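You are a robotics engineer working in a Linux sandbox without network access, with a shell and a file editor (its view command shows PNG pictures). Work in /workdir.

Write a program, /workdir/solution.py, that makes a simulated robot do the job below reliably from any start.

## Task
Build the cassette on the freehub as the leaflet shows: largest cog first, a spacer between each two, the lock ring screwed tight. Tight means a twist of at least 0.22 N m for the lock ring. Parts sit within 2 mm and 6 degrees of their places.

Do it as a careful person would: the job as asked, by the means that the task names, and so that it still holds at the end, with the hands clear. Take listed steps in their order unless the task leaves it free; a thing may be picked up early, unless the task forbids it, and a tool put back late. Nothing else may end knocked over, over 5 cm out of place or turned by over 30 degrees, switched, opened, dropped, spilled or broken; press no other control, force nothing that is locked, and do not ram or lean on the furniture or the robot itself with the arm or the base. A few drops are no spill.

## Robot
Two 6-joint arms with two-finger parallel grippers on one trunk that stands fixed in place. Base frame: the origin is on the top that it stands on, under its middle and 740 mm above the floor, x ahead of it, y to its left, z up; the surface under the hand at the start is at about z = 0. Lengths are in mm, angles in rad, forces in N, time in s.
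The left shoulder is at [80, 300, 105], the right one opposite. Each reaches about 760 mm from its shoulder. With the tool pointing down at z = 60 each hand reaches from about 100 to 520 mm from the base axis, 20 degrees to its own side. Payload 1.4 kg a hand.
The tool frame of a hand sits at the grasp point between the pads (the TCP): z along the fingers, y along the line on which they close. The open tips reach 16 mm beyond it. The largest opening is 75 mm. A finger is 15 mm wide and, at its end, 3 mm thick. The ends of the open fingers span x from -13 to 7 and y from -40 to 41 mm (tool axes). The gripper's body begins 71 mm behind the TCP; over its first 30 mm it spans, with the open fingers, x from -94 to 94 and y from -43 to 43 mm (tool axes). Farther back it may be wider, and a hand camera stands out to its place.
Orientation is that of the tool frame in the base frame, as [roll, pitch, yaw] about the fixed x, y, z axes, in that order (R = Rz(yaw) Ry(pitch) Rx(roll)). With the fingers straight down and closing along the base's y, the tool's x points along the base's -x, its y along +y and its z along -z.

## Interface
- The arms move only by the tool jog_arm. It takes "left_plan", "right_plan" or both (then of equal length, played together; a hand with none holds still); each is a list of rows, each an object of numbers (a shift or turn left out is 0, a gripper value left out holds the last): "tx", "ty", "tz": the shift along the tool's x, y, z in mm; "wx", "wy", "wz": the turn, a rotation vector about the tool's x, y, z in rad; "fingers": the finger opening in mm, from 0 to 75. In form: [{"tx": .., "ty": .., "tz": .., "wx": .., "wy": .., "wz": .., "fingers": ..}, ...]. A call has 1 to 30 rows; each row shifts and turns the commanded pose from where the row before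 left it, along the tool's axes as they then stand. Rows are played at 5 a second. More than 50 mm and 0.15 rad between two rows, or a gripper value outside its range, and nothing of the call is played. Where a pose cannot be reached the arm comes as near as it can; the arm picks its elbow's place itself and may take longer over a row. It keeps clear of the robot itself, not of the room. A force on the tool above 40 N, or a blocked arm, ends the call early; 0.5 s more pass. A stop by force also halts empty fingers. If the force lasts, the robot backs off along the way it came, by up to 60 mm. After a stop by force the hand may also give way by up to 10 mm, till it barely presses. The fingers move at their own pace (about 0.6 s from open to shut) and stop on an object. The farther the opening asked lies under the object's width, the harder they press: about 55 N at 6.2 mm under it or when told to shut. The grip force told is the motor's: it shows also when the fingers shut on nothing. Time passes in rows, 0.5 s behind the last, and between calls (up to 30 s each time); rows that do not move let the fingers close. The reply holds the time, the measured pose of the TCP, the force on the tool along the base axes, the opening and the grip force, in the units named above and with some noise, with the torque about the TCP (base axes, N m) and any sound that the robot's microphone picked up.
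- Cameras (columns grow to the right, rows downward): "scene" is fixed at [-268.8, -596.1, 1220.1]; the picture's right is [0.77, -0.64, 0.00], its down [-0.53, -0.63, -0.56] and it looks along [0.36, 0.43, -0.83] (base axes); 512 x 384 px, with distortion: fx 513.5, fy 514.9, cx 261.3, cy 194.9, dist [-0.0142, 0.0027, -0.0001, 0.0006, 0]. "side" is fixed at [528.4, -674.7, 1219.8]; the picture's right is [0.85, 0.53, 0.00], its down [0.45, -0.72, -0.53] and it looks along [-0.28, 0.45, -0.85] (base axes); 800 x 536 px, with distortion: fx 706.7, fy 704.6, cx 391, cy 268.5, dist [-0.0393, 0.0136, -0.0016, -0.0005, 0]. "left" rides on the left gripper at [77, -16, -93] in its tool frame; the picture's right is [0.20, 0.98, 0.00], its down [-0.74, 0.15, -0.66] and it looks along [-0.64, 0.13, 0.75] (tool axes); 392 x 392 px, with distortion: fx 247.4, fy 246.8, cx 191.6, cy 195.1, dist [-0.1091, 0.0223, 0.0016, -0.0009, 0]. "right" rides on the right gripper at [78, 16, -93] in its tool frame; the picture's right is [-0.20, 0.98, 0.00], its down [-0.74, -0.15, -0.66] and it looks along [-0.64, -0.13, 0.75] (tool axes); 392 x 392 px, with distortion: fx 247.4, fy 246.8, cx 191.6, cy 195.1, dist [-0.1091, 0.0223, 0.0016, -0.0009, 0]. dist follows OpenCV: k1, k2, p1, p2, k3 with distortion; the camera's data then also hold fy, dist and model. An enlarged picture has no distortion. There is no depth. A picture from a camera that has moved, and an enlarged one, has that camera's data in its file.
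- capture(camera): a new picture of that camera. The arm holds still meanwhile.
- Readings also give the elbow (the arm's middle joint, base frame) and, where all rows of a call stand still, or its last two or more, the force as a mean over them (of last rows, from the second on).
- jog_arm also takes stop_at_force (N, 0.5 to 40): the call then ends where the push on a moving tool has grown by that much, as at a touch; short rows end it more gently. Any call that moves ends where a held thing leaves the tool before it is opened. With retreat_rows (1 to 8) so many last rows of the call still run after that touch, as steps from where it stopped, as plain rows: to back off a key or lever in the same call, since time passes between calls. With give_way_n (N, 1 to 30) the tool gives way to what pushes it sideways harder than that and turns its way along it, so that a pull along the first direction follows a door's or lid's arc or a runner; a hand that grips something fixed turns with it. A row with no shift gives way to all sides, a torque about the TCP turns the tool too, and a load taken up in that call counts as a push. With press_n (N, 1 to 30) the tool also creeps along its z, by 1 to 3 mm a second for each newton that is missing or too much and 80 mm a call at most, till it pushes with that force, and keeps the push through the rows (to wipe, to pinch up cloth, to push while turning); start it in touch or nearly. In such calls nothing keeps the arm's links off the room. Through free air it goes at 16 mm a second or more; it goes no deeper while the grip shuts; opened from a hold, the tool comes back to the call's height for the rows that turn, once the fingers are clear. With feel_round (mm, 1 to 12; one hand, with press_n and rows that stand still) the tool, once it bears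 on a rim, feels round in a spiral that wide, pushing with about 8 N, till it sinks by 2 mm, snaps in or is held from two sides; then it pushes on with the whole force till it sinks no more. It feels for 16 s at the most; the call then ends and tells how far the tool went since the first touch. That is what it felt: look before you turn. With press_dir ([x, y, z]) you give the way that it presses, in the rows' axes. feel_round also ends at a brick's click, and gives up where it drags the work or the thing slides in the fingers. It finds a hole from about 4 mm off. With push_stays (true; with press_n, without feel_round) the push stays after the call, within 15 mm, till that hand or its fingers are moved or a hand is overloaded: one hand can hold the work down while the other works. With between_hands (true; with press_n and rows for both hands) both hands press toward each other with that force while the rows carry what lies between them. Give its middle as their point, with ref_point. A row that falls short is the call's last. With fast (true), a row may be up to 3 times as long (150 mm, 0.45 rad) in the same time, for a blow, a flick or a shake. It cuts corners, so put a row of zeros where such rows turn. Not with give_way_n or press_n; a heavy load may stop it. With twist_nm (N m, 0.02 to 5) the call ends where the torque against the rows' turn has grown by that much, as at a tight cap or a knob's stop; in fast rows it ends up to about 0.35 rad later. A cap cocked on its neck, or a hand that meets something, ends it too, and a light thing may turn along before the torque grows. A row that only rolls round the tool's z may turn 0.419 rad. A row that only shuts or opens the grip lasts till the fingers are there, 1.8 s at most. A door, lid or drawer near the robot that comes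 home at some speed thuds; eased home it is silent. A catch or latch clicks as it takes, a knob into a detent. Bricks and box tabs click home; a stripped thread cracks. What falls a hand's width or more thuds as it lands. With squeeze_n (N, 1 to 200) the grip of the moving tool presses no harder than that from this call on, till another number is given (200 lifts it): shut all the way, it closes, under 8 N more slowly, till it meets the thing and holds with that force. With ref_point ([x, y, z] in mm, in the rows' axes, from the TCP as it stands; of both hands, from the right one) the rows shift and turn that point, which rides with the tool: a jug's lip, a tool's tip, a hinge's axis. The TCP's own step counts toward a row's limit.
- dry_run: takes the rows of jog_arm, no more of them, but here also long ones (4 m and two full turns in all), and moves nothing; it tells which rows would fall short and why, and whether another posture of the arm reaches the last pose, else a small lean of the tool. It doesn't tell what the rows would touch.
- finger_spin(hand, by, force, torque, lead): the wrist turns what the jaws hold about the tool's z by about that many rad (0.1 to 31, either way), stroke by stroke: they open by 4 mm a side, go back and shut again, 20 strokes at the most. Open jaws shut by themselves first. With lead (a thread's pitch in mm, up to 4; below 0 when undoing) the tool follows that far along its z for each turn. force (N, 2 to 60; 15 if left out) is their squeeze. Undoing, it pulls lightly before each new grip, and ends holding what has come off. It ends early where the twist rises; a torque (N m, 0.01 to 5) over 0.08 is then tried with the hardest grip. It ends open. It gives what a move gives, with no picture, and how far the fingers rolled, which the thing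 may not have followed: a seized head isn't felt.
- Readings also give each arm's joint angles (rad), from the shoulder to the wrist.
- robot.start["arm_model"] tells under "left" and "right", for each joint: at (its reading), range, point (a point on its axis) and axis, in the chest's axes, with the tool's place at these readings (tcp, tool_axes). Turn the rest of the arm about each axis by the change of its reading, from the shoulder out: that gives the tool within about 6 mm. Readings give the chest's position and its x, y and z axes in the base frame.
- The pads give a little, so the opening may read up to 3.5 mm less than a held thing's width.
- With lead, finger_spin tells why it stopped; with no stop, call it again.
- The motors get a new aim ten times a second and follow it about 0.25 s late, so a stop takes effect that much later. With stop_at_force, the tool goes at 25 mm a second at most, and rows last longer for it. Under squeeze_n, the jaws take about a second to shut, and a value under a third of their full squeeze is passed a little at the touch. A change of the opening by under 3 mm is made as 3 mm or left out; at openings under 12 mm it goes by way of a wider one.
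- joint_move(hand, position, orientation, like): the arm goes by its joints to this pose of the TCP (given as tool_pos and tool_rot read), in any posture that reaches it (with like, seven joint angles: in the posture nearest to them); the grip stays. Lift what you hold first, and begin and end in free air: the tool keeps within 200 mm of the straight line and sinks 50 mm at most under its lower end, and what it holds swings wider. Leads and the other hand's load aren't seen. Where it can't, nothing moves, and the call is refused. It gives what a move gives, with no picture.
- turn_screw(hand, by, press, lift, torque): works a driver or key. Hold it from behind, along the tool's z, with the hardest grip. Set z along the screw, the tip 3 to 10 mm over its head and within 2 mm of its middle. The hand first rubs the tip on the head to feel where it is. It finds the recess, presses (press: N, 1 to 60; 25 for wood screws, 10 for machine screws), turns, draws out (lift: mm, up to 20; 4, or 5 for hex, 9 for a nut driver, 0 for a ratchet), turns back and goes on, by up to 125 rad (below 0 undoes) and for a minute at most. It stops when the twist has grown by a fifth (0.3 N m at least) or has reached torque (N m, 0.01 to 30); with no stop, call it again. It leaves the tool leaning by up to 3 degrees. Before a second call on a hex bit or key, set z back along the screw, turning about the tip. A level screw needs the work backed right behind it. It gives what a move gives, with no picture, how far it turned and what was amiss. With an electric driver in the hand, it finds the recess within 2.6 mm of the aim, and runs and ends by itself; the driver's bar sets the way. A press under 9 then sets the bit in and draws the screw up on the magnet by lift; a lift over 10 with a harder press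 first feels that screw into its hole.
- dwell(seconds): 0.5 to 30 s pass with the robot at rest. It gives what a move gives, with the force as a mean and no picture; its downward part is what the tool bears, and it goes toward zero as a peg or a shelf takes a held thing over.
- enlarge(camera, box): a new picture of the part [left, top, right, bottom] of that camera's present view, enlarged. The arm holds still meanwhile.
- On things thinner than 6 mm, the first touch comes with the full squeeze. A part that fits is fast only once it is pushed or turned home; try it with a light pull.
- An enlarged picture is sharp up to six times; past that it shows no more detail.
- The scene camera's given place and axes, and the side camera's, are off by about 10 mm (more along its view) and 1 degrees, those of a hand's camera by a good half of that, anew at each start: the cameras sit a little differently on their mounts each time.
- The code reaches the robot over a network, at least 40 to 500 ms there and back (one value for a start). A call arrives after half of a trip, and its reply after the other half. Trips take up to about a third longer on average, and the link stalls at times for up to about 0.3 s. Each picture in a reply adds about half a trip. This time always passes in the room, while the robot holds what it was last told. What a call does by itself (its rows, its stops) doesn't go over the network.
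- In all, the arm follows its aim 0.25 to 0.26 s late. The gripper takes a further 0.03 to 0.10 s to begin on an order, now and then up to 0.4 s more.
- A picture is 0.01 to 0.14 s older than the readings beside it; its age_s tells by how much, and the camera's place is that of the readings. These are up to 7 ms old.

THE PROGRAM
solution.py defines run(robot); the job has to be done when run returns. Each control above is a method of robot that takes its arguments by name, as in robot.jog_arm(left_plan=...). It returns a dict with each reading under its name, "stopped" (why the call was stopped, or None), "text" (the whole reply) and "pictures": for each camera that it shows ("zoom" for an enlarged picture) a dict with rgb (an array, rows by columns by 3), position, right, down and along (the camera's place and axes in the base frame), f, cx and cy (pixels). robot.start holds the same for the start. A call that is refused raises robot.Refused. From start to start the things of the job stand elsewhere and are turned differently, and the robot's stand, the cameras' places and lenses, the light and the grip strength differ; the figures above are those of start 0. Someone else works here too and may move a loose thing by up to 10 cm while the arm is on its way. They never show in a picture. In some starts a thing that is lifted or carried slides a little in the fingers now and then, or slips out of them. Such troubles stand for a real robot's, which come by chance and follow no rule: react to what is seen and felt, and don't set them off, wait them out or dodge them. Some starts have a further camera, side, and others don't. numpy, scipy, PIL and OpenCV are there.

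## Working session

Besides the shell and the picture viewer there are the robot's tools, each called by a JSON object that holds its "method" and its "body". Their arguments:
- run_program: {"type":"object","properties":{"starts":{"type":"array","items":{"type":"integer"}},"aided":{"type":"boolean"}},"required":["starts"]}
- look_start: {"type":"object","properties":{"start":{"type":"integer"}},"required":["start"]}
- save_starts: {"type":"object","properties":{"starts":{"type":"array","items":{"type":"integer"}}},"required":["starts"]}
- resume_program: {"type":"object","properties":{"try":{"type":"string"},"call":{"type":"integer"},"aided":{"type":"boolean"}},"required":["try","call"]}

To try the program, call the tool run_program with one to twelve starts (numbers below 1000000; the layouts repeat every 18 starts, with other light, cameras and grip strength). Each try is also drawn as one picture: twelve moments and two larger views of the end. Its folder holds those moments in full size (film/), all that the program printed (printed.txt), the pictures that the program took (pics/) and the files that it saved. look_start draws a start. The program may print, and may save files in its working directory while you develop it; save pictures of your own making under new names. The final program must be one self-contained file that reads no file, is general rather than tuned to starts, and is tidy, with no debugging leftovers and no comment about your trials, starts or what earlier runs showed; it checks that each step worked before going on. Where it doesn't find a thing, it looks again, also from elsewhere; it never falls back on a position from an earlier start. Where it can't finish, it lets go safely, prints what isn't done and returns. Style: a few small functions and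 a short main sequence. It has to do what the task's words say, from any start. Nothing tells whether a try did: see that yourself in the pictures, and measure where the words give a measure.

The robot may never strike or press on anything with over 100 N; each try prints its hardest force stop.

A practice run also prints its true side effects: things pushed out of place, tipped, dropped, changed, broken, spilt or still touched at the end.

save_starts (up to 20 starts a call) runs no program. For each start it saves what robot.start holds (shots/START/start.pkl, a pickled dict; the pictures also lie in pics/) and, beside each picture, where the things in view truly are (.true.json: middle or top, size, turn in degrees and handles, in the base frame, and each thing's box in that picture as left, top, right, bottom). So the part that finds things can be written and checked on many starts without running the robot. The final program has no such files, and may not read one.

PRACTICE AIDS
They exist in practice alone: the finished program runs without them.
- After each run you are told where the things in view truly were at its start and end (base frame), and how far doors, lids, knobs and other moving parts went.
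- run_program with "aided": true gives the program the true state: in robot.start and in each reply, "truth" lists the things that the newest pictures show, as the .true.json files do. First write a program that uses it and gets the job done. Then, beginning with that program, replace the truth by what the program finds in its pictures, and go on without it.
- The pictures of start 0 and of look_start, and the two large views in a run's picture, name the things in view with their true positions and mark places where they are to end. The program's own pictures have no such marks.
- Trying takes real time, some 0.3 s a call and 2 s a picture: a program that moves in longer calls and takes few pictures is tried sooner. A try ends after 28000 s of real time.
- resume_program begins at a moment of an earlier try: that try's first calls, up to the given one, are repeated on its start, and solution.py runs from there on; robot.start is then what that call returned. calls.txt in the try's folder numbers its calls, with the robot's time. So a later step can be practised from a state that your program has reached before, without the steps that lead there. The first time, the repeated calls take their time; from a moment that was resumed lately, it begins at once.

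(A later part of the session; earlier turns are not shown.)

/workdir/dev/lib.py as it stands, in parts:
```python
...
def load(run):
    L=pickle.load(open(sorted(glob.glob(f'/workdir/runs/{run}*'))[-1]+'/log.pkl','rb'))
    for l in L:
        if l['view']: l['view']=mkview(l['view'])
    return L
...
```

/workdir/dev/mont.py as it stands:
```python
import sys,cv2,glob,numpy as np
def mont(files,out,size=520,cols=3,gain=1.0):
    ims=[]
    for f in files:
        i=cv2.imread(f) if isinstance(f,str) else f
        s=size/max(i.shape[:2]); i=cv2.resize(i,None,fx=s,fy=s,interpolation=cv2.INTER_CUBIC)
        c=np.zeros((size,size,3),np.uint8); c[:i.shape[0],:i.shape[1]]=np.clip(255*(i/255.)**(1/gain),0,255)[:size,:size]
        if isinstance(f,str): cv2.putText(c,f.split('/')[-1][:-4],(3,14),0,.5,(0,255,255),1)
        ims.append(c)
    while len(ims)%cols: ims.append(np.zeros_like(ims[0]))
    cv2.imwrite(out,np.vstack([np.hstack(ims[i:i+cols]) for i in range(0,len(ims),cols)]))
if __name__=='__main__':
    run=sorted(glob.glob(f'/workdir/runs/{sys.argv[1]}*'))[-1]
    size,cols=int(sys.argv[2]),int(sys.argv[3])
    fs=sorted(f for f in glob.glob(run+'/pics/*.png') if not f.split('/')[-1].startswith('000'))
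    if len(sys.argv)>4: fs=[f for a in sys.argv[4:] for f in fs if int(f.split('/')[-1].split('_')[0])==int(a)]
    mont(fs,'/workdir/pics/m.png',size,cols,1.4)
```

```bash
cd /workdir; cat src/c_hub.py src/d_arm.py
```

```text
# ---------------------------------------------------------------- the hub

HUB_MIDDLE = pose([0, 0, 70])
SEAT, TIP = 90.0, 131.8
HUB_BODY = [(4.7, 131, 135.7), (15, 120, 131.5), (16, 123.4, 128), (17, 89, 119), (22, 86, 89),
            (29.05, 84.95, 87.4), (29, 38.55, 41.25), (13, 38, 83), (24, 6, 30)]


def hub_edges(_, eye):
    eye = apply(HUB_MIDDLE, eye)
    tops = np.vstack([circle(4.7, 135.7, 24), circle(15.02, 131.5, 48), circle(29.05, 87.4, 60), circle(29, 41.25, 60)])
    parts = [tops[unit(tops[:, 0, :2]) @ unit(eye[:2]) < 0.2],
             circle(4.7, TIP, 24), circle(16, 123.4, 48), circle(29.05, 84.95, 60), circle(29, 38.55, 60)]
    for s in (1, -1):
        parts += [circle(3.75, 7.1, 12, (26.2 * s, y, 0)) for y in (45.13, -45.13)]
        z = 6.25 * (s * eye[:2] < (34.55, 53.7))
        parts += [line((34.55 * s, -50, z[0]), (34.55 * s, 50, z[0]), 24),
                  line((-31, 53.7 * s, z[1]), (31, 53.7 * s, z[1]), 16)]
    pairs = np.vstack(parts)
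    return pairs[~hidden(pairs[:, 0], eye, HUB_BODY)] - at(HUB_MIDDLE)


def hues(view):
    """Brightness, blueness and redness of each pixel against the green bench (as logarithms)."""
    logs = np.log(cv2.GaussianBlur(view.rgb.astype(np.float32), (0, 0), 0.8) + 4)
    green = (logs[..., 1] - logs[..., 0] > 0.1) & (logs[..., 1] > logs[..., 2])
    logs -= np.median(logs[green], 0) if green.sum() > 200 else logs.mean() + np.float32([-0.2, 0.15, -0.05])
    return logs.mean(2), logs[..., 2] - logs[..., 1], logs[..., 0] - logs[..., 1]


def spot_hub(view, places, span):
    """Searches round the places for the blue plate, bright steel and dark body; gives a score and the hub's middle."""
    bright, blue, red = hues(view)
    plate = step(blue - 0.28, 0.04) * step(0.25 - red, 0.04)
    steel = step(bright - 0.05, 0.08) * step(blue - 0.05, 0.04) * step(red - 0.1, 0.04)
    dark = step(-0.45 - bright, 0.08) * (1 - plate)
    patches = [(plate, vec(*grid(np.linspace(-30, 30, 6), np.linspace(-50, 50, 9)), 6.5)),
               (steel, polar(10, around(12), TIP)), (dark, polar(2, around(4), 136)), (steel, polar(25, around(20), 88)),
               (dark, polar(17.2, *grid(around(12), [97, 105, 113])))]
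    eye, strides, best = at(view.pose), np.arange(-span, span + 1, 2), (-1, None)
    for place in np.atleast_2d(places):
        sight = place - eye
        shifts = vec(*grid(strides, strides)) * view.f / norm(sight)
        seen = [(image, points[~hidden(points, at(HUB_MIDDLE) - sight, HUB_BODY)]) for image, points in patches]
        for roll, scale in zip(*grid([-0.08, 0, 0.08], [0.93, 1, 1.07])):
            T = pose(eye + sight * scale) @ turn(unit(sight), roll) @ inv(HUB_MIDDLE)
            score = sum(sample(image, view.pixels(apply(T, points)) + shifts[:, None]).mean(1)
                        for image, points in seen if len(points))
            if score.max() > best[0]:
                ray = view.rays(view.pixels(place) + shifts[score.argmax()])[0]
                best = score.max(), pose(eye) @ turn(np.cross(unit(sight), ray)) @ pose(-eye) @ T @ HUB_MIDDLE
    return best


def tip_edges(T, eye):
    pairs = hub_edges(T, eye)
    return pairs[pairs[:, 0, 2] + at(HUB_MIDDLE)[2] > 123]


# ---------------------------------------------------------------- the arms

JOINTS = [0, 1, 3, 4, 5, 6]
PARKED = np.array([0, -0.15, 1.5, 1.2, 1.57, 0])
FINGERTIP = np.array([5.5, 0, 16])
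FINGER_BALLS = np.array([(-2, 3, -4, 9), (-5, 8, -28, 13), (-28, 8, -30, 13),
                         (-8, 12, -60, 16), (-45, 12, -62, 16), (-80, 12, -66, 14)], float)
HAND_BALLS = np.array([(-20, 22, -86, 22), (-20, -22, -86, 22), (-68, 22, -86, 24), (-68, -22, -86, 24),
                       (-44, 0, -125, 36), (-44, 0, -166, 42), (15, 0, -112, 16), (50, 8, -108, 14),
                       (83, 16, -101, 20)], float)
# What may be off in an arm: its foot's pose, joint zeros, joint give under gravity, the camera's mount.
ERROR_SPREAD = np.r_[40, 40, 8, [0.02] * 3, 1e-4, 0.02, 0.03, 0.07, 0.04, 0.05, 1e-4, [0.03] * 4, 1e-4,
                     [7] * 3, [0.01] * 3]


class Arm:
    """One arm: where it truly is, how it reaches a pose, and what its camera sees."""

    def __init__(self, cell, side):
        self.cell, self.side = cell, side
        start, model = cell.reading, cell.reading['arm_model'][side]
        chest = pose(start['chest position'], np.transpose(start['chest axes']))
        self.zero, self.limits = np.array(model['at'])[JOINTS], np.array(model['range'])[JOINTS].T
        self.points = apply(chest, np.array(model['point'])[JOINTS])
        self.axes = unit(np.array(model['axis'])[JOINTS] @ chest[:3, :3].T)
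        self.spins = np.zeros((6, 4, 4))
        self.spins[:, :3, :3] = np.cross(np.eye(3), self.axes[:, None])
        self.spins[:, :3, 3] = np.cross(self.points, self.axes)
        self.tool = chest @ frame(model['tcp'], model['tool_axes'][2], model['tool_axes'][1])
        self.mount = inv(self.read_pose()) @ View(start['pictures'][side]).pose
        self.sent, self.aim = self.read_pose(), self.read_joints()
        self.errors, self.guess = np.zeros(24), np.zeros(24)
        self.sightings, self.tips = [], []
        self.load = np.zeros((0, 4))

    def read(self, name):
        return self.cell.reading[f'{self.side}_{name}']

    def read_pose(self):
        return pose(self.read('tool_pos'), Rotation.from_euler('xyz', self.read('tool_rot')).as_matrix())

    def read_joints(self):
        return np.array(self.read('joint angles'))[JOINTS]

    def chain(self, q, foot=np.eye(4)):
        """The tool's pose and each joint's point and axis."""
        angle = (q - self.zero)[..., None, None]
        moves = np.eye(4) + np.sin(angle) * self.spins + (1 - np.cos(angle)) * (self.spins @ self.spins)
        links = [foot @ moves[..., 0, :, :]]
        for i in range(1, 6):
            links.append(links[-1] @ moves[..., i, :, :])
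        links = np.stack(links, -3)
        points = (links[..., :3, :3] @ self.points[..., None])[..., 0] + at(links)
        return links[..., 5, :, :] @ self.tool, points, (links[..., :3, :3] @ self.axes[..., None])[..., 0]

    def true_chain(self, q, errors=None):
        errors = self.errors if errors is None else errors
        tool, points, axes = self.chain(q)
        weight = np.cross(apply(tool, [-40, 0, -110])[..., None, :] - points, -Z / 1000)
        foot = pose(self.points[0]) @ twist(errors[..., :6]) @ pose(-self.points[0])
        return self.chain(q + errors[..., 6:12] + errors[..., 12:18] * (weight * axes).sum(-1), foot)

    def true_pose(self, q, read_pose, errors=None):
        return self.true_chain(q, errors)[0] @ inv(self.chain(q)[0]) @ read_pose

    def pose(self):
        return self.true_pose(self.read_joints(), self.read_pose())

    def camera(self, errors=None):
        """The camera's pose in the tool's frame."""
        return twist((self.errors if errors is None else errors)[..., 18:]) @ self.mount

    def reach(self, goals, q=None, rounds=22):
        """Joint angles for true tool poses, and by how much each falls short."""
        q = np.broadcast_to(self.zero if q is None else q, goals.shape[:-2] + (6,))
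        for _ in range(rounds):
            tool, points, axes = self.true_chain(q)
            miss = np.concatenate([at(goals) - at(tool), 200 * untwist(goals @ inv(tool))[..., 3:]], -1)
            slope = np.concatenate([np.cross(axes, at(tool)[..., None, :] - points), 200 * axes], -1)
            change = np.linalg.solve(slope @ np.swapaxes(slope, -1, -2) + 20 * np.eye(6), slope @ miss[..., None])
            q = np.clip(q + change[..., 0] / np.maximum(1, 2 * abs(change).max(-2)), *self.limits)
        return q, norm(miss, axis=-1)

    def leeway(self, q):
        """The angle left to the nearest joint stop, or to the wrist's straight posture."""
        return (np.minimum(q - self.limits[0], self.limits[1] - q) - [0, 0, 0, 0, 0.15, 0]).min(-1)

    def balls(self, q, opening=None):
        """Centres and radii of balls that cover the arm and its load; the first two are the fingertips."""
        opening = self.read('gripper_width') if opening is None else opening
        fingers = (FINGER_BALLS + [0, opening / 2, 0, 0])[:, None] * [[1, 1, 1, 1], [1, -1, 1, 1]]
        hand = HAND_BALLS * [1, 1 if self.side == 'right' else -1, 1, 1]
        carried = np.vstack([fingers.reshape(-1, 4), hand, self.load])
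        tool, points, _ = self.true_chain(q)
        mix = np.vstack([np.linspace(*np.eye(6)[[2, 3]], 5), np.eye(6)[4], np.eye(6)[1:3].mean(0)])
        return np.concatenate([apply(tool, carried[:, :3]), mix @ points], -2), np.r_[carried[:, 3], [38] * len(mix)]

    def clearance(self, q, opening=None, skip=0, alone=False):
        """The gap to the nearest obstacle; skip leaves out so many balls from the fingertips on."""
        centres, radii = self.balls(q, opening)
        gaps = self.cell.distance(centres)
        if not alone:
            other = self.cell.other(self)
            theirs, sizes = other.balls(other.read_joints())
            gaps = np.minimum(gaps, (norm(centres[..., None, :] - theirs, axis=-1) - sizes).min(-1))
        return (gaps - radii)[..., skip:].min(-1)

    def rate(self, goals, **how):
        """Joint angles for each pose, and a cost that grows near joint stops and obstacles."""
        q, short = self.reach(goals)
        cost = 1e3 * (short > 1) + np.exp((0.12 - self.leeway(q)) / 0.05)
        return q, cost + np.exp(np.minimum((18 - self.clearance(q, **how)) / 6, 20))

    # -- moving

    def play(self, path, fingers=None, rest=0, **options):
        """Sends the arm through these joint aims, one row each."""
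        rows = []
        for q in path:
            goal = self.chain(q)[0]
            parts = int(max(abs(untwist(inv(self.sent) @ goal)).reshape(2, 3) @ [1, 1, 1] / [48, 0.145])) + 1
            for between in np.linspace(self.aim, q, parts + 1)[1:] if parts > 1 else [q]:
                tool = self.chain(between)[0]
                rows.append(dict(zip(('tx', 'ty', 'tz', 'wx', 'wy', 'wz'), untwist(inv(self.sent) @ tool).tolist())))
                self.sent = tool
            self.aim = q
        rows += [{'tx': 0.0} for _ in range(rest)]
        if fingers is not None:
            rows[0]['fingers'] = float(fingers)
        for first in range(0, len(rows), 30):
            if self.cell.call('jog_arm', **{f'{self.side}_plan': rows[first:first + 30]}, **options)['stopped']:
                self.sent, self.aim = self.read_pose(), self.read_joints()
                return False
        return True

    def grip(self, opening, **options):
        self.play([], opening, rest=2, **options)
        return self.read('gripper_width')

    def travel(self, q, fingers=None):
        """Goes to a posture, by way of another one where the direct way is not free."""
        here = self.read_joints()
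        opening = max(self.read('gripper_width'), fingers or 0)
        spread = np.random.default_rng(0).normal(size=(150, 6)) * [0.4, 0.3, 0.4, 0.4, 0.4, 0.5]
        vias = np.vstack([(here + q) / 2 + spread * np.linspace(0, 1, 150)[:, None], PARKED + spread[:50]])
        vias = np.clip(vias, self.limits[0] + 0.05, self.limits[1] - 0.05)
        ways = np.concatenate([np.linspace(here, vias, 10, axis=1), np.linspace(vias, q, 10, axis=1)[:, 1:]], 1)
        gaps = self.clearance(ways, opening)
        wanted = np.minimum(35, np.minimum(gaps[0, 0] + 3 * np.arange(19), gaps[0, -1] + 3 * np.arange(19)[::-1]))
        lengths = norm(vias - here, axis=1) + norm(q - vias, axis=1)
        best = np.argmin(lengths + 0.1 * (wanted - gaps).max(1) + 20 * np.maximum(0.05 - self.leeway(vias), 0))
        if gaps[best].min() < min(5, gaps[0, 0] - 3, gaps[0, -1] - 3):
            raise Trouble(f'no free way for the {self.side} arm')
        path = [np.linspace(a, b, int(abs(b - a).max() / 0.08) + 2)[1:] for a, b in ((here, vias[best]), (vias[best], q))]
        if not self.play(np.vstack(path), fingers, rest=1):
            raise Trouble(f'the {self.side} arm was stopped on its way')

    def glide(self, goal, stride=10, **options):
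        """Moves the tool straight to a true pose, keeping the present lead of the aim over the joints."""
        here = self.pose()
        change = untwist(inv(here) @ goal)
        count = int(max(norm(change[:3]) / stride, norm(change[3:]) / 0.06)) + 1
        q, _ = self.reach(here @ twist(np.linspace(np.zeros(6), change, count + 1)), self.read_joints(), 8)
        return self.play(np.clip(self.aim + q[1:] - q[0], self.limits[0] + 0.01, self.limits[1] - 0.01), **options)

    def settle(self, goal, within=1.0, point=(0, 0, 0), tries=8):
        """Works off sag and friction till a point of the tool is where the goal has it."""
        for _ in range(tries):
            here = self.pose()
            miss = norm(apply(goal, point) - apply(here, point))
            if miss < within and norm(untwist(inv(here) @ goal)[3:]) < DEG * max(within, 1):
                break
            self.glide(goal)
        return miss

    # -- looking

    def look(self, target=None, width=None):
        """A picture from the hand's camera, enlarged to span that width at the target."""
        eye = self.pose() @ self.camera()
        view = self.cell.picture(self.side, eye, target, width)
        view.pose = eye @ inv(self.read_pose() @ self.mount) @ view.pose
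        return view

    def viewpoints(self, target, bearings, elevations, distances, **how):
        """Postures that show the target above the fingers: joint angles, cost and the ways to the camera."""
        bearing, elevation, distance, roll, off = grid(bearings, elevations, distances, around(12), [-0.25, -0.42])
        way = polar(np.cos(elevation), bearing, np.sin(elevation))
        eyes = frame(target + way * distance[:, None], -way, polar(1, bearing + 1)) @ turn(Z, roll) @ turn(X, off)
        return *self.rate(eyes @ inv(self.camera()), **how), way

    def calibrate(self):
        """Fits the arm's errors to where it has seen the hub and its own fingertips."""
        q, read_poses, hubs = (np.array(column) for column in zip(*self.sightings))

        def misses(scaled):
            errors = (self.guess + scaled * ERROR_SPREAD)[..., None, :]
            seen = inv(HUB_MIDDLE) @ self.true_pose(q, read_poses, errors) @ self.camera(errors) @ hubs
            parts = [(untwist(seen) / np.repeat([0.5, 0.2 * DEG], 3)).reshape(scaled.shape[:-1] + (-1,))]
            for tip, ray in self.tips:
                parts.append(np.cross(apply(inv(self.camera(errors[..., 0, :])), tip), ray) / 0.5)
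            parts = np.concatenate(parts, -1)
            return np.concatenate([parts / (1 + (parts / 2) ** 2) ** 0.25, scaled], -1)

        def slopes(scaled):
            return (misses(scaled + 1e-4 * np.eye(24)) - misses(scaled)).T / 1e-4

        found = least_squares(misses, (self.errors - self.guess) / ERROR_SPREAD, slopes, max_nfev=40)
        self.errors = self.guess + found.x * ERROR_SPREAD
        return abs(found.fun[:6 * len(q)]).reshape(-1, 6).max(1)


class Cell:
    """The robot and what is known of its surroundings."""

    def __init__(self, robot):
        self.robot, self.reading = robot, robot.start
        self.lenses = {name: View(picture) for name, picture in robot.start['pictures'].items()}
        self.left, self.right = Arm(self, 'left'), Arm(self, 'right')
        self.arms = self.left, self.right
        self.ground, self.cogs, self.stack = 125, {}, SEAT

    def other(self, arm):
        return self.left if arm is self.right else self.right

    def call(self, control, **arguments):
        self.reading = getattr(self.robot, control)(**arguments)
        return self.reading

    def picture(self, camera, eye=None, target=None, width=None):
        if target is None:
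            return View(self.robot.capture(camera=camera)['pictures'][camera])
        lens = self.lenses[camera]
        lens.pose = eye
        half = np.clip(width / 2 * lens.f[0] / norm(target - at(eye)), lens.size[0] / 12, lens.size.min() / 2 - 1)
        middle = np.clip(lens.pixels(target), half, lens.size - half)
        box = np.r_[middle - half, middle + half].round().astype(int).tolist()
        return View(self.robot.enlarge(camera=camera, box=box)['pictures']['zoom'])

    def origin(self):
        """Where the robot stands."""
        return np.mean([at(arm.true_chain(arm.zero)[0]) - at(arm.tool) for arm in self.arms], 0)

    def distance(self, points):
        """How far points are from the bench's things, the hub, the robot's mast and the leaflet behind the hub."""
        x, _, z = np.moveaxis(points, -1, 0)
        radial = norm(points[..., :2], axis=-1)
        gaps = [z - self.ground, norm(points[..., :2] - self.origin()[:2], axis=-1) - 45,
                0.95 * (112 + 0.3 * z - x) + np.maximum(z - 265, 0)]
        for radius, top in [(17, 136), (30, SEAT)] + [(59, 93), (42, self.stack)] * (self.stack > SEAT):
            gaps.append(np.hypot(np.maximum(radial - radius, 0), np.maximum(z - top, 0)))
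        for teeth, T in self.cogs.items():
            local = apply(inv(T), points.reshape(-1, 3)).reshape(points.shape)
            gaps.append(np.hypot(np.maximum(norm(local[..., :2], axis=-1) - cog_radius(teeth), 0), local[..., 2]))
        return np.min(gaps, 0)
```

```bash
cd /workdir; cat src/e_cal.py src/f_cog.py src/z_dev.py
```

```text
# ---------------------------------------------------------------- finding the hub, learning the arms

def find_fingertips(arm):
    """Tells the fingertips from the background by moving them; keeps the camera's rays to them."""
    shots = []
    for opening in (75, 50, 25):
        width = arm.grip(opening)
        view = arm.look(apply(arm.pose(), FINGERTIP), 125)
        view.pose = inv(arm.pose()) @ view.pose
        shots.append((width, view, view.tones / np.median(view.tones[:60], (0, 1)) * 0.6))
    for width, view, tones in shots:
        moved = np.min([norm(tones - other, axis=2) for _, _, other in shots if other is not tones], 0) > 0.045
        moved = cv2.morphologyEx(moved.astype(np.uint8), cv2.MORPH_OPEN, np.ones((3, 3), np.uint8))
        _, labels, stats, _ = cv2.connectedComponentsWithStats(moved)
        pixels = np.argwhere((moved > 0) & (stats[labels, 4] > 100))[:, ::-1]
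        for side in (1, -1):
            tip = FINGERTIP + side * (width / 2 + 1) * Y
            outward = unit(view.pixels(tip + Z) - view.pixels(tip))
            near = pixels[(abs(pixels - view.pixels(tip)) < (min(70, 1.5 * width), 70)).all(1)]
            if len(near):
                end = near[near @ outward > (near @ outward).max() - 3].mean(0)
                end += outward * ((near - end) @ outward).max()
                arm.tips.append((tip, view.rays(end)[0] @ arm.camera()[:3, :3]))


def move_origin(cell, place):
    for arm in cell.arms:
        arm.errors[:2] -= place[:2]
        arm.guess[:2] -= place[:2]


def find_hub(cell):
    """Looks over the bench between the arms, and puts the frame's origin under the hub."""
    move_origin(cell, 280 * X)
    for elevation, arm in zip(np.array([50, 50, 35, 35, 65, 65]) * DEG, cell.arms * 3):
        q, cost, _ = arm.viewpoints(at(HUB_MIDDLE), around(18), [elevation], [340, 400])
        arm.travel(q[np.argmin(cost - np.minimum(arm.clearance(q), 70) / 20)])
        view = arm.look()
        score, middle = spot_hub(view, vec(*grid([-100, 0, 100], [-200, -100, 0, 100, 200]), 70), 50)
        note('find', view, T=middle, score=score)
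        arm.travel(PARKED)
        if score > 2.7:
            return move_origin(cell, view.on_level(view.pixels(at(middle)), 70)[0])
    raise Trouble('the hub is not to be seen')


def sight_hub(arm):
    """Measures the hub from where the arm stands, and learns the arm's errors from it."""
    middle = HUB_MIDDLE
    if len(arm.sightings) < 2:
        middle = spot_hub(arm.look(at(middle), 330), at(middle), 90)[1]
    view = arm.look(at(middle), 190)
    middle, share = best_fit(view, hub_edges, [middle, spot_hub(view, at(middle), 24)[1]], [30] * 3 + [0.2] * 3,
                             [2.5] * 3 + [0.03] * 3, (10, 6, 4, 2, 2))
    note('hub', view, T=middle, share=share)
    if share < 0.66:
        return False
    arm.sightings.append((arm.read_joints(), arm.read_pose(), inv(arm.pose() @ arm.camera()) @ middle))
    arm.misfit = arm.calibrate()
    return True


def learn_arm(arm, count=7):
    """Looks at the hub from postures as unlike as can be."""
    seen = []
    for _ in range(count + 6):
        q, cost, way = arm.viewpoints(at(HUB_MIDDLE), around(12), np.array([20, 40, 60, 80]) * DEG, [190, 260])
        traits = np.c_[q * [1, 1, 1, 1, 1, 0.6], way]
        novelty = norm(traits[:, None] - seen, axis=2).min(1) if seen else -abs(way[:, 2] - 0.7)
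        room = np.minimum(arm.clearance(q) - (20 if len(arm.sightings) > 1 else 60), 0)
        choice = np.argmax(novelty + room / 20 - cost)
        seen.append(traits[choice])
        arm.travel(q[choice])
        if sight_hub(arm) and len(arm.sightings) >= count:
            return arm.travel(PARKED)
    raise Trouble(f'the {arm.side} camera does not make out the hub')


def get_ready(cell):
    for arm in cell.arms:
        find_fingertips(arm)
        arm.play(np.linspace(arm.aim, PARKED, 9)[1:])
    find_hub(cell)
    for arm in cell.arms:
        learn_arm(arm)


# ---------------------------------------------------------------- cogs

TEETH = (28, 24, 21, 18, 16, 14)
WINDOWS = {28: (36.2, 6.2), 24: (32.3, 6.2), 21: (29.3, 4.5), 18: (26.4, 2.8)}
SPLINE = 2 * np.pi / 9


def cog_radius(teeth):
    return 6.35 / np.sin(np.pi / teeth) + 1.9


def cog_outline(teeth):
    """The edges of a cog's teeth, of its splined bore and of its six windows, with the metal on their left."""
    tooth, phase = grid(np.arange(teeth), [-0.46, -0.36, -0.27, -0.19, -0.12, 0, 0.12, 0.19, 0.27, 0.36, 0.46])
    phase = phase[:, None] + [0, 0.002]
    depth = np.interp(abs(phase), [0, 0.08, 0.15, 0.22, 0.3, 0.4, 0.5], [0.1, 0.5, 1.6, 3.6, 5.4, 6.1, 6.4])
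    rim = polar(cog_radius(teeth) - depth, (tooth[:, None] + phase) * 2 * np.pi / teeth)
    angle = around(72) + SPLINE / 16
    bore = polar(np.where(np.cos(9 * angle) > 0, 17.35, 16.1)[:, None], angle[:, None] - [0, 0.01])
    windows = [circle(WINDOWS[teeth][1], 0, 12, polar(WINDOWS[teeth][0], a))[:, ::-1] for a in around(6) if teeth in WINDOWS]
    return rim, np.vstack([bore] + windows)


def cog_edges(teeth):
    pairs = np.vstack(cog_outline(teeth))

    def edges(T, eye):
        wall_seen = ((eye - pairs[:, 0]) * np.cross(pairs[:, 1] - pairs[:, 0], Z)).sum(1) > 0
        near = np.sign(eye[2]) * Z
        return np.vstack([pairs + near, pairs[wall_seen] - near])
    return edges


def spot_cog(view, teeth, places, slack):
    """Finds a cog among the given poses, whatever its turn; gives its pose and the share of edges that match."""
    rim, inner = cog_outline(teeth)
    near = np.sign(apply(inv(places[0]), at(view.pose))[2]) * Z
    plain = np.vstack([rim[np.isin(np.arange(len(rim)) % 11, (0, 3, 7))], circle(16.7, 0, 24)]) + near
    poses = (places[:, None] @ turn(Z, around(8) / teeth)).reshape(-1, 4, 4)
    scale = view.f[0] / norm(at(places).mean(0) - at(view.pose))
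    scores, results = match(view, plain, poses, max(0.6 * scale, 1)), []
    for _ in range(3):
        T = poses[scores.argmax()]
        scores = np.where(norm(at(poses) - at(T), axis=1) < 4, -1, scores)
        T, _ = fit(view, lambda *_: plain, T, slack, (2 * scale + 2, scale + 2, 3))
        turned = T @ turn(Z, around(teeth))
        T = turned[match(view, inner + near, turned, 1.2).argmax()]
        results.append(fit(view, cog_edges(teeth), T, slack, (5, 3, 2, 2)))
    return max(results, key=lambda entry: entry[1])


def see_cog(arm, teeth, guess, span):
    """Looks at a cog that is within span of the guess."""
    view = arm.look(at(guess), 2 * cog_radius(teeth) + 2 * span + 6)
    across = frame(at(guess), at(guess) - at(view.pose), view.pose[:3, 1])[:3, :3]
    strides = np.arange(-span, span + 0.1, 1.5)
    places = pose(vec(*grid(strides, strides, [-3, 3])) @ across.T) @ guess
    T, share = spot_cog(view, teeth, places, [5, 5, 5, 0.05, 0.05, 0.2])
    note('cog', view, teeth=teeth, _guess=guess, _T=T, off=inv(guess) @ T, share=share)
    return T if share > 0.5 else None


def cog_grip(arm, teeth, angle):
    """The tool's pose on a cog, in the cog's frame: fingers on both faces, clear of the bore."""
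    radius = max(37.5, cog_radius(teeth) - 8)
    return frame(polar(radius, angle), -polar(1, angle), Z if arm.side == 'right' else -Z)


def cog_balls(teeth):
    return np.c_[np.vstack([polar(cog_radius(teeth) - 6, around(10)), polar(0.3 * cog_radius(teeth), around(4))]), [8] * 14]


def carry(arm, held, balls):
    arm.load = np.c_[apply(held, balls[:, :3]), balls[:, 3]]


def back(distance):
    return pose([0, 0, -distance])


def bearing(point):
    return np.arctan2(point[..., 1], point[..., 0])


import pickle, time, traceback
np.set_printoptions(precision=2, suppress=True, linewidth=200)
LOG = []
def say(*a): print(*a, file=open('dev.txt', 'a'))
CELL = []
def note(tag, view=None, **kw):
    c = CELL[0]
    LOG.append(dict(tag=tag, n=c.robot.n, view=None if view is None else {k: v for k, v in view.__dict__.items() if k != 'tones'}, truth=c.robot.truth, **kw))
    say(f'[{c.robot.n}]', tag, {k: ((untwist(v) * [1, 1, 1, 57.3, 57.3, 57.3]).round(1).tolist() if np.shape(v) == (4, 4) else round(float(v), 2) if isinstance(v, (float, np.floating)) else np.round(v, 2).tolist() if isinstance(v, np.ndarray) else v) for k, v in kw.items() if k[0] != '_'})
class Counter:
    def __init__(s, robot, n=0): s.r = robot; s.start = robot.start; s.n = n; s.Refused = robot.Refused; s.truth = robot.start.get('truth')
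    def __getattr__(s, name):
        def f(**kw):
            s.n += 1; r = getattr(s.r, name)(**kw)
            if r.get('truth'): s.truth = r['truth']
            if r.get('stopped'): print(f'[{s.n}] STOP', name, r['stopped'])
            return r
        return f
def checkpoint(name, **extra):
    c = CELL[0]
    st = dict(cell={k: v for k, v in c.__dict__.items() if k not in ('robot', 'left', 'right', 'arms', 'lenses', 'reading')}, lenses={k: {a: b for a, b in v.__dict__.items() if a != 'tones'} for k, v in c.lenses.items()},
              arms=[{k: v for k, v in a.__dict__.items() if k != 'cell'} for a in c.arms], n=c.robot.n, extra=extra, reading={k: v for k, v in c.reading.items() if k != 'pictures'})
    pickle.dump(st, open(f'cp_{name}.pkl', 'wb')); say('checkpoint', name, c.robot.n)
def restore(robot, path):
    st = pickle.load(open(path, 'rb')); c = Cell.__new__(Cell); c.__dict__.update(st['cell']); c.reading = st['reading']
    c.robot = Counter(robot, st['n']) if robot else None
    c.lenses = {k: mkview(d) for k, d in st['lenses'].items()}
    c.arms = []
    for d in st['arms']:
        a = Arm.__new__(Arm); a.__dict__.update(d); a.cell = c; c.arms.append(a)
    c.left, c.right = c.arms; CELL[:] = [c]; c.extra = st['extra']; return c
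def mkview(d):
    v = View.__new__(View); v.__dict__.update(d); v.tones = cv2.GaussianBlur(np.sqrt(v.rgb.astype(np.float32) / 255), (0, 0), 0.8); return v
def fresh(robot):
    c = Cell(Counter(robot)); CELL[:] = [c]; return c
def run(robot):
    try: experiment(robot)
    except Exception: print(traceback.format_exc()[-500:])
    finally: pickle.dump(LOG, open('log.pkl', 'wb'))
```

```bash
cd /workdir; cat dev/lib.py dev/x2.py dev/x3.py
```

```text
import glob,pickle,json,sys,os
for _f in sorted(glob.glob('/workdir/src/[a-y]_*.py')): exec(compile(open(_f).read(),_f,'exec'),globals())
np.set_printoptions(precision=2,suppress=True,linewidth=200)
sys.path.insert(0,'/workdir/dev')
from mont import mont
def true_hub(s):
    d=json.load(open(f'/workdir/shots/{s%18}/pics/000_scene.true.json'))
    c=[t for t in d['things'] if t['name'].startswith('eighteen')][0]['centre']; return np.array([round(c[0]-50,-1),round(c[1]-145,-1),0])
def draw(v,*sets,k=2,gain=1.):
    im=cv2.resize(v.rgb[:,:,::-1],None,fx=k,fy=k,interpolation=cv2.INTER_CUBIC); im=(255*(im/255.)**(1/gain)).astype(np.uint8)
    for P,c in zip(sets,[(0,0,255),(0,255,0),(255,0,255),(0,255,255),(255,255,0),(255,0,0)]*5):
        for u in v.pixels(np.reshape(P,(-1,3))): cv2.circle(im,tuple(np.clip(np.round((u+.5)*k-.5),-99,9999).astype(int).tolist()),1,c,-1)
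    return im
exec(open('/workdir/src/z_dev.py').read().split('def run(')[0],globals())
def load(run):
    L=pickle.load(open(sorted(glob.glob(f'/workdir/runs/{run}*'))[-1]+'/log.pkl','rb'))
    for l in L:
        if l['view']: l['view']=mkview(l['view'])
    return L
class Fake:
    Refused=Exception
    def __init__(s,start): s.start=pickle.load(open(f'/workdir/shots/{start}/start.pkl','rb'))
def fake_cell(s):
    c=Cell(Fake(s)); h=true_hub(s)
    for a in c.arms:
        a.errors[:2]-=h[:2]; a.guess[:2]-=h[:2]; park(a)
    return c
def park(a,q=PARKED):
    j=np.zeros(7); j[JOINTS]=q; r=a.cell.reading; r[a.side+'_joint angles']=j; T=a.chain(q)[0]
    r[a.side+'_tool_pos']=at(T); r[a.side+'_tool_rot']=Rotation.from_matrix(T[:3,:3]).as_euler('xyz')
def show(run,tags=None,size=392,cols=4,sl=slice(None),gain=1.3,out='/workdir/pics/m.png'):
    ims=[]
    for l in [l for l in load(run) if l['view'] and (tags is None or l['tag'] in tags)][sl]:
        v=l['view']; S=[]
        if l['tag']=='cog' and l.get('_T') is not None: S=[apply(l['_T'],cog_edges(l['teeth'])(None,apply(inv(l['_T']),at(v.pose)))[::2,0])]
        if l['tag']=='tip': S=[apply(l['T'],tip_edges(None,apply(inv(l['T']),at(v.pose)))[:,0])]
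        if '_P' in l: S=[l['_P']]
        im=draw(v,*S,k=2 if S else 1,gain=gain); im=cv2.resize(im,(size,size),interpolation=cv2.INTER_AREA); cv2.putText(im,f"{l['n']} {l['tag']}",(3,14),0,.5,(0,255,255),1); ims.append(im)
    mont(ims,out,size,cols)
NAMES={28:'twenty-eight',24:'twenty-four',21:'twenty-one',18:'eighteen',16:'sixteen',14:'fourteen'}
def truth_cogs(s):
    import json
    d=json.load(open(f'/workdir/shots/{s%18}/pics/000_scene.true.json'))['things']
    g=lambda n:np.array([t for t in d if t['name'].startswith(NAMES[n])][0]['centre'])
    hub=np.r_[np.round(g(18)[:2]-[50,145],-1),0]
    return {n:frame(g(n)-hub,-Y,Z) for n in TEETH}
def experiment(robot):
    c=restore(robot,'/workdir/runs/011_start15/cp_ready.pkl'); L,R=c.left,c.right
    c.cogs=truth_cogs(15); c.ground=26
    for tgt,bs,el,d,w in((vec(50,270,50),[-110,-150,180,150],[35,50],[280],420),(vec(50,293,65),[-90,-120,120],[35,50],[190],170)):
        for b in bs:
            q,cost,way=L.viewpoints(tgt,[b*DEG],np.array(el)*DEG,d)
            if cost.min()<2: L.travel(q[cost.argmin()],fingers=25); note('rack',L.look(tgt,w),b=b)
    for n in TEETH:
        C=c.cogs.pop(n); a=np.arange(60,135,3)*DEG; G=C@cog_grip(L,n,a)
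        q,cost=L.rate(G@back(45),opening=30); cost=cost+L.rate(G,opening=30,skip=4)[1]+L.rate(pose([0,0,35])@G)[1]+(a-np.pi/2)**2
        i=cost.argmin(); c.cogs[n]=C; L.travel(q[i],fingers=30); del c.cogs[n]; m=L.settle(G[i]@back(45),1.5)
        note('hover',L.look(at(C),160),a=a[i]/DEG,cost=cost[i],m=m)
        L.glide(G[i]); m=L.settle(G[i]); w=L.grip(0); held=inv(L.pose())@C; note('gripped',L.look(at(C),160),m=m,w=w,F=np.array(L.read('contact_force')),moved=inv(G[i])@L.pose())
        L.glide(pose([0,0,35])@L.pose()); carry(L,held,cog_balls(n)); note('lifted',L.look(at(L.pose()@held),160),w=L.read('gripper_width'))
        H=frame(c.origin()+[210,0,210],[-.87,0,-.5],Y); up=np.arctan2(*(H[:3,:2].T@Z)[::-1])
        goal=H@cog_grip(L,n,up+np.array([1,-1])*60*DEG); goal=goal[at(goal)[:,1].argmax()]
        q,cost=L.rate(goal); L.travel(q); C=L.pose()@held
        q,cost,way=R.viewpoints(at(C),around(18),np.array([10,25,40,55,70])*DEG,[150,190],opening=25)
        face=abs(way@C[:3,2]); i=np.argmin(cost-face); R.travel(q[i],fingers=25)
        note('face',R.look(at(C),2*cog_radius(n)+25),C=C,face=face[i],cost=cost[i],teeth=n); note('bore',R.look(at(C),50),C=C,teeth=n)
        if n==28: checkpoint('held28',held=held)
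        R.travel(PARKED); q,cost=L.rate(frame(vec(-110,60+(28-n)*12,cog_radius(n)*2+20),-Z,Y)); L.travel(q); L.grip(30); L.load=L.load[:0]
    L.travel(PARKED)
def watch_post(c):
    L=c.left
    q,cost,way=L.viewpoints(TIP*Z,around(12),np.array([66,74,82])*DEG,[150,180],opening=25,alone=True)
    centres,radii=L.balls(q,25); keep=np.minimum(norm(centres-[0,-40,150],axis=-1),norm(centres-[-20,-130,160],axis=-1))-radii
    cost=cost+np.exp((85-keep.min(1))/8)-4*way[:,2]; i=cost.argmin(); L.travel(q[i],fingers=25)
    v=L.look(TIP*Z,60); T,sh=best_fit(v,tip_edges,[HUB_MIDDLE],[3,3,3,.003,.003,.003],[1,1,1,0,0,0],(16,10,6,3,2),6)
    note('tip',v,T=T,share=sh,way=way[i],keep=keep[i].min(),cost=cost[i]); return HUB_MIDDLE@inv(T)
def over_hub(b,tilt,z,far=0.,side=0.):
    return turn(Z,b)@pose([-far,side,z])@turn(Y,-tilt)
def experiment(robot):
    c=restore(robot,'/workdir/runs/012_start15/cp_held28.pkl'); L,R=c.left,c.right; n=28
    C=see_cog(R,n,L.pose()@c.extra['held'],10)
    la=bearing(apply(inv(C),at(L.pose())))
    a=la+np.r_[np.arange(110,140,3),-np.arange(110,140,3)]*DEG; G=C@cog_grip(R,n,a)
    q,cost=R.rate(G@back(40),opening=24); cost=cost+R.rate(G,opening=24,skip=6)[1]; i=cost.argmin(); G=G[i]; a=a[i]
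    R.travel(q[i],fingers=24); R.settle(G@back(40),1.5); note('hover',R.look(at(C),150),a=(a-la)/DEG,cost=cost[i])
    R.glide(G); m=R.settle(G,.8); w=R.grip(0); note('both',R.look(at(C),150),m=m,w=w,moved=inv(G)@R.pose(),F=np.array(R.read('contact_force')))
    held=inv(G)@C
    L.grip(24); L.glide(L.pose()@back(50)); L.load=L.load[:0]; carry(R,held,cog_balls(n))
    note('given',R.look(at(C),150),w=R.read('gripper_width'))
    fix=watch_post(c)
    b=260*DEG; goal=over_hub(b,8*DEG,146)@turn(Z,-a)
    q,cost=R.rate(pose([0,0,15])@goal@inv(held)); R.travel(q); R.glide(goal@inv(held))
    for k in range(3):
        m=R.settle(goal@inv(held),.5,at(held)); C=see_cog(L,n,inv(fix)@R.pose()@held,8 if k==0 else 3); C=fix@C; held=inv(R.pose())@C; note('servo',m=m,C=C,err=at(C)-at(goal))
        a=bearing(at(inv(held))); goal=over_hub(b,8*DEG,146)@turn(Z,-a)
    checkpoint('over28',held=held,fix=fix,goal=goal)
    note('close',L.look(TIP*Z,50)); note('own',R.look(TIP*Z,80))
    # friction trials
    T0=goal@inv(held); rng=np.random.default_rng(0)
    for k in range(8):
        T=pose(rng.normal(size=3)*[2,2,1]+[0,0,3])@T0; e=[]
        for j in range(6):
            R.glide(T)
            if k%2 and j<3:
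                A=np.array([14,-12,10,-8,6,-4,2,0])*1e-3; R.play(R.aim+A[:,None]*np.ones(6))
            e.append(norm(at(R.pose()@held)-at(T@held)))
        say('dither' if k%2 else 'plain',np.array(e))
```

View /workdir/pics/m.png

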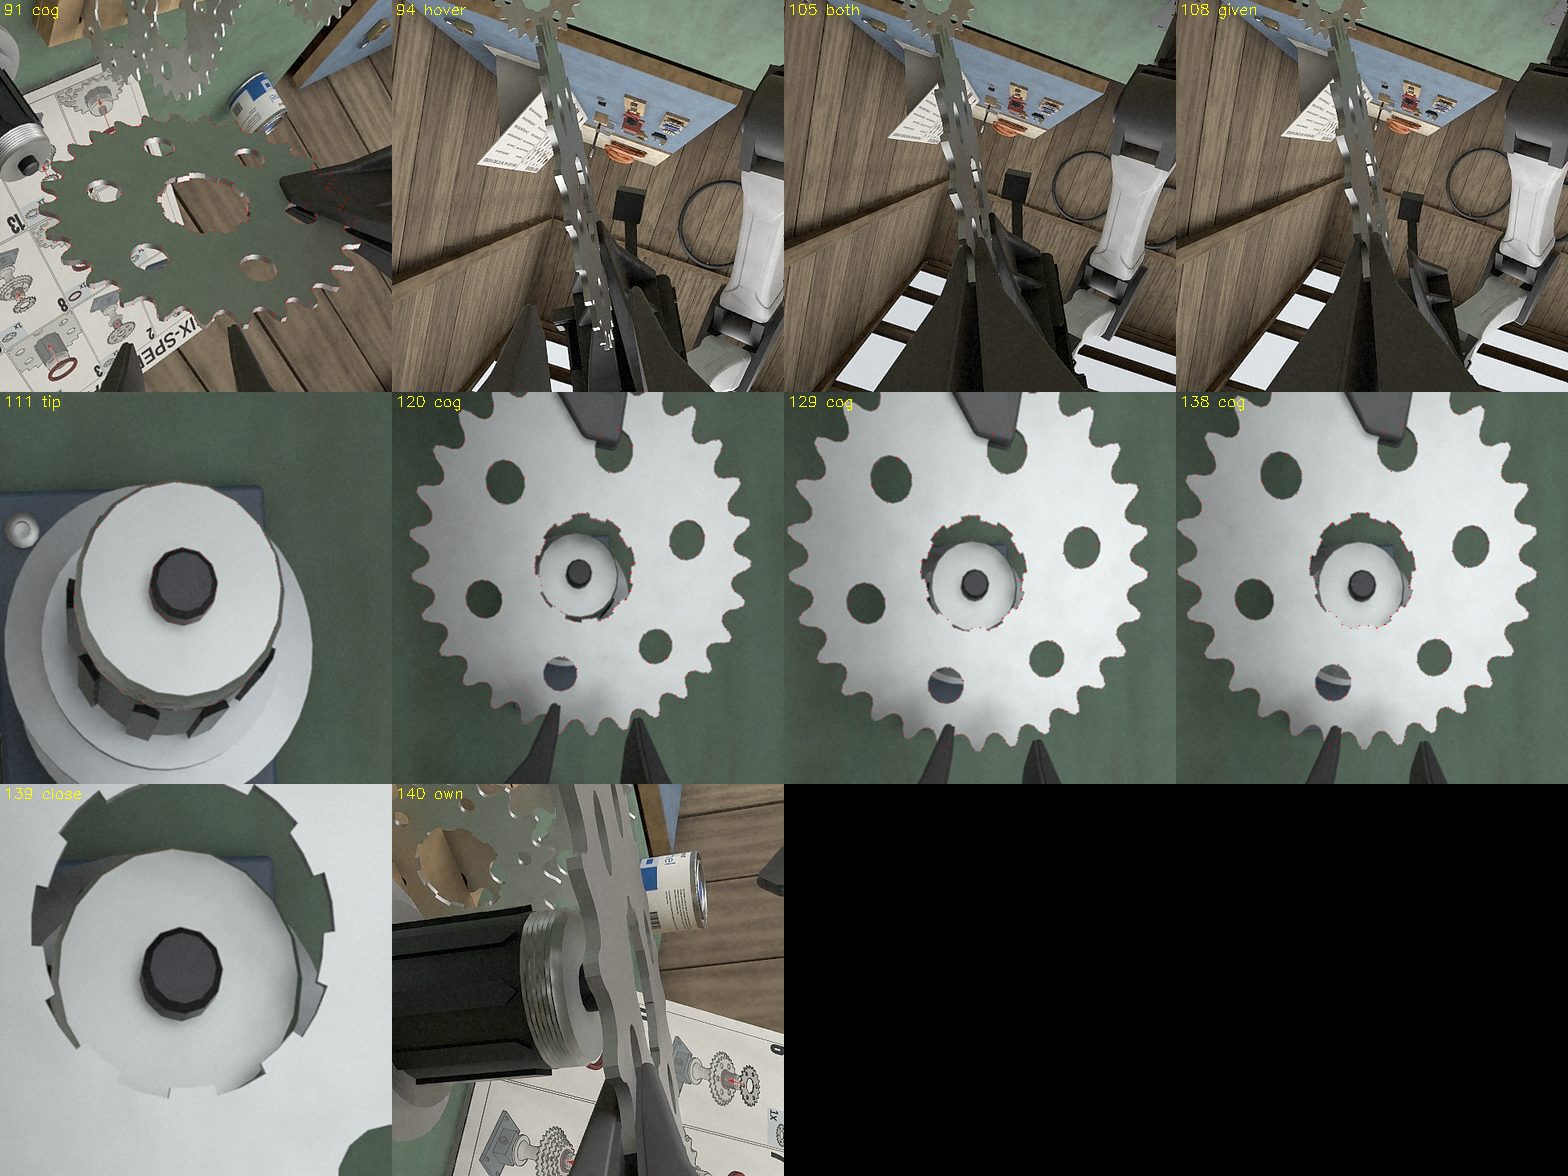

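```bash
cd /workdir; cat runs/013_start15/dev.txt; ls runs/013_start15 runs/013_start15/pics; tail -5 runs/013_start15/calls.txt | cut -c1-600
```

```text
[91] cog {'teeth': 28, 'off': [3.9, 3.6, -0.7, 0.5, 0.0, -90.0], 'share': 0.82}
[94] hover {'a': -134.0, 'cost': 0.07}
[105] both {'m': 1.01, 'w': 1.6, 'moved': [0.5, -0.6, -0.1, 0.3, 0.1, -0.4], 'F': [-1.6, -0.4, 0.5]}
[108] given {'w': 1.6}
[111] tip {'T': [0.3, 0.4, 69.6, 0.0, -0.0, -0.0], 'share': 0.67, 'way': [0.14, 0.24, 0.96], 'keep': 100.67, 'cost': -3.6}
[120] cog {'teeth': 28, 'off': [0.3, -2.5, 3.6, -0.8, -1.0, 0.2], 'share': 0.83}
[120] servo {'m': 0.43, 'C': [-0.6, 2.5, 149.4, -4.6, -10.4, -166.5], 'err': [-0.61, 2.52, 3.43]}
[129] cog {'teeth': 28, 'off': [0.1, -0.4, 0.1, 0.1, 0.2, 0.1], 'share': 0.81}
[129] servo {'m': 1.09, 'C': [1.4, 0.2, 146.8, -2.5, -11.3, -167.8], 'err': [1.36, 0.21, 0.82]}
[138] cog {'teeth': 28, 'off': [-0.5, 0.3, -0.1, -0.0, -0.1, -0.1], 'share': 0.81}
[138] servo {'m': 0.54, 'C': [0.7, -1.0, 146.0, -3.0, -11.4, -168.5], 'err': [0.68, -0.97, -0.01]}
checkpoint over28 138
[139] close {}
[140] own {}
plain [4.33 1.3  1.07 1.02 1.04 0.86]
dither [2.89 1.51 1.46 1.64 1.33 0.56]
plain [5.44 2.86 0.7  2.08 2.06 1.93]
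dither [1.74 1.17 0.79 2.29 2.03 0.48]
plain [1.29 1.3  0.49 1.71 1.32 0.9 ]
dither [2.88 1.64 1.44 2.24 0.84 0.77]
plain [3.64 1.45 3.28 2.44 1.97 1.24]
dither [3.78 0.42 2.24 1.44 0.56 0.56]
runs/013_start15:
calls.txt
cp_over28.pkl
dev.txt
film
film.png
log.pkl
pics
printed.txt
solution.py

runs/013_start15/pics:
115_zoom.json
115_zoom.png
116_zoom.json
116_zoom.png
119_zoom.json
119_zoom.png
131_zoom.json
131_zoom.png
134_zoom.json
134_zoom.png
138_zoom.json
138_zoom.png
148_zoom.json
148_zoom.png
157_zoom.json
157_zoom.png
167_zoom.json
167_zoom.png
168_zoom.json
168_zoom.png
169_zoom.json
169_zoom.png
196 319.9 s jog_arm
197 322.3 s jog_arm
198 323.1 s jog_arm
199 323.9 s jog_arm
200 324.7 s jog_arm
```

```bash
cd /workdir; python3 -c "
import json
d=json.load(open('shots/15/pics/000_scene.true.json'))
for k,v in d.items():
    if k!='things': print(k,v)
for t in d['things']: print(t)
"; cat runs/013_start15/printed.txt | head -50
```

```text
time_s 0.0
{'name': 'twenty-eight tooth cog', 'centre': [340.0, 293.0, 65.0], 'size': [117.0, 117.0, 2.0], 'yaw': 90.0, 'tilt': 92, 'foot_top_z': [6.0, 123.0], 'box': [129, 162, 149, 208]}
{'name': 'cog spacer', 'centre': [273.0, -210.0, 14.0], 'size': [43.0, 43.0, 4.0], 'yaw': -94.0, 'tilt': 10, 'foot_top_z': [7.0, 20.0], 'box': [325, 219, 342, 232]}
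{'name': 'twenty-four tooth cog', 'centre': [340.0, 193.0, 57.0], 'size': [101.0, 101.0, 2.0], 'yaw': 90.0, 'tilt': 92, 'foot_top_z': [6.0, 107.0], 'box': [173, 169, 185, 208]}
{'name': 'cog spacer', 'centre': [270.0, -275.0, 17.0], 'size': [43.0, 43.0, 4.0], 'yaw': -90.0, 'tilt': 0, 'foot_top_z': [15.0, 19.0], 'box': [350, 219, 367, 234]}
{'name': 'twenty-one tooth cog', 'centre': [340.0, 393.0, 50.0], 'size': [89.0, 89.0, 2.0], 'yaw': 90.0, 'tilt': 92, 'foot_top_z': [6.0, 95.0], 'box': [93, 170, 112, 205]}
{'name': 'cog spacer', 'centre': [270.0, -350.0, 17.0], 'size': [43.0, 43.0, 4.0], 'yaw': -90.0, 'tilt': 0, 'foot_top_z': [15.0, 19.0], 'box': [379, 221, 396, 236]}
{'name': 'eighteen tooth cog', 'centre': [339.0, 145.0, 44.0], 'size': [77.0, 77.0, 2.0], 'yaw': 0.0, 'tilt': 90, 'foot_top_z': [5.0, 84.0], 'box': [195, 178, 202, 207]}
{'name': 'cog spacer', 'centre': [360.0, -201.0, 17.0], 'size': [43.0, 43.0, 4.0], 'yaw': -87.0, 'tilt': 0, 'foot_top_z': [15.0, 19.0], 'box': [318, 191, 334, 204]}
{'name': 'sixteen tooth cog', 'centre': [339.0, 245.0, 40.0], 'size': [69.0, 69.0, 2.0], 'yaw': 0.0, 'tilt': 90, 'foot_top_z': [5.0, 76.0], 'box': [156, 179, 166, 206]}
{'name': 'cog spacer', 'centre': [357.0, -275.0, 17.0], 'size': [43.0, 43.0, 4.0], 'yaw': -89.0, 'tilt': 0, 'foot_top_z': [15.0, 19.0], 'box': [345, 193, 360, 206]}
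{'name': 'fourteen tooth cog', 'centre': [338.0, 345.0, 36.0], 'size': [61.0, 61.0, 2.0], 'yaw': 0.0, 'tilt': 90, 'foot_top_z': [4.0, 68.0], 'box': [118, 180, 129, 203]}
{'name': 'lock ring', 'centre': [366.0, -341.0, 18.0], 'size': [45.0, 45.0, 10.0], 'yaw': -92.0, 'tilt': 14, 'foot_top_z': [6.0, 31.0], 'box': [367, 191, 385, 204]}
{'name': 'leaflet', 'centre': [557.0, 37.0, 133.0], 'size': [420.0, 193.0, 265.0], 'yaw': -85.0, 'tilt': 0, 'foot_top_z': [0.0, 265.0], 'box': [159, 58, 323, 172]}
{'name': 'enamel mug', 'centre': [630.0, -580.0, 40.0], 'size': [118.0, 86.0, 80.0], 'yaw': -76.0, 'tilt': 0, 'foot_top_z': [0.0, 80.0], 'handles': [[644.0, -635.0, 51.0]], 'box': [410, 114, 431, 146]}
{'name': 'small enamel tin', 'centre': [630.0, 580.0, 36.0], 'size': [74.0, 74.0, 72.0], 'yaw': -110.0, 'tilt': 0, 'foot_top_z': [0.0, 72.0], 'box': [70, 102, 97, 133]}
```

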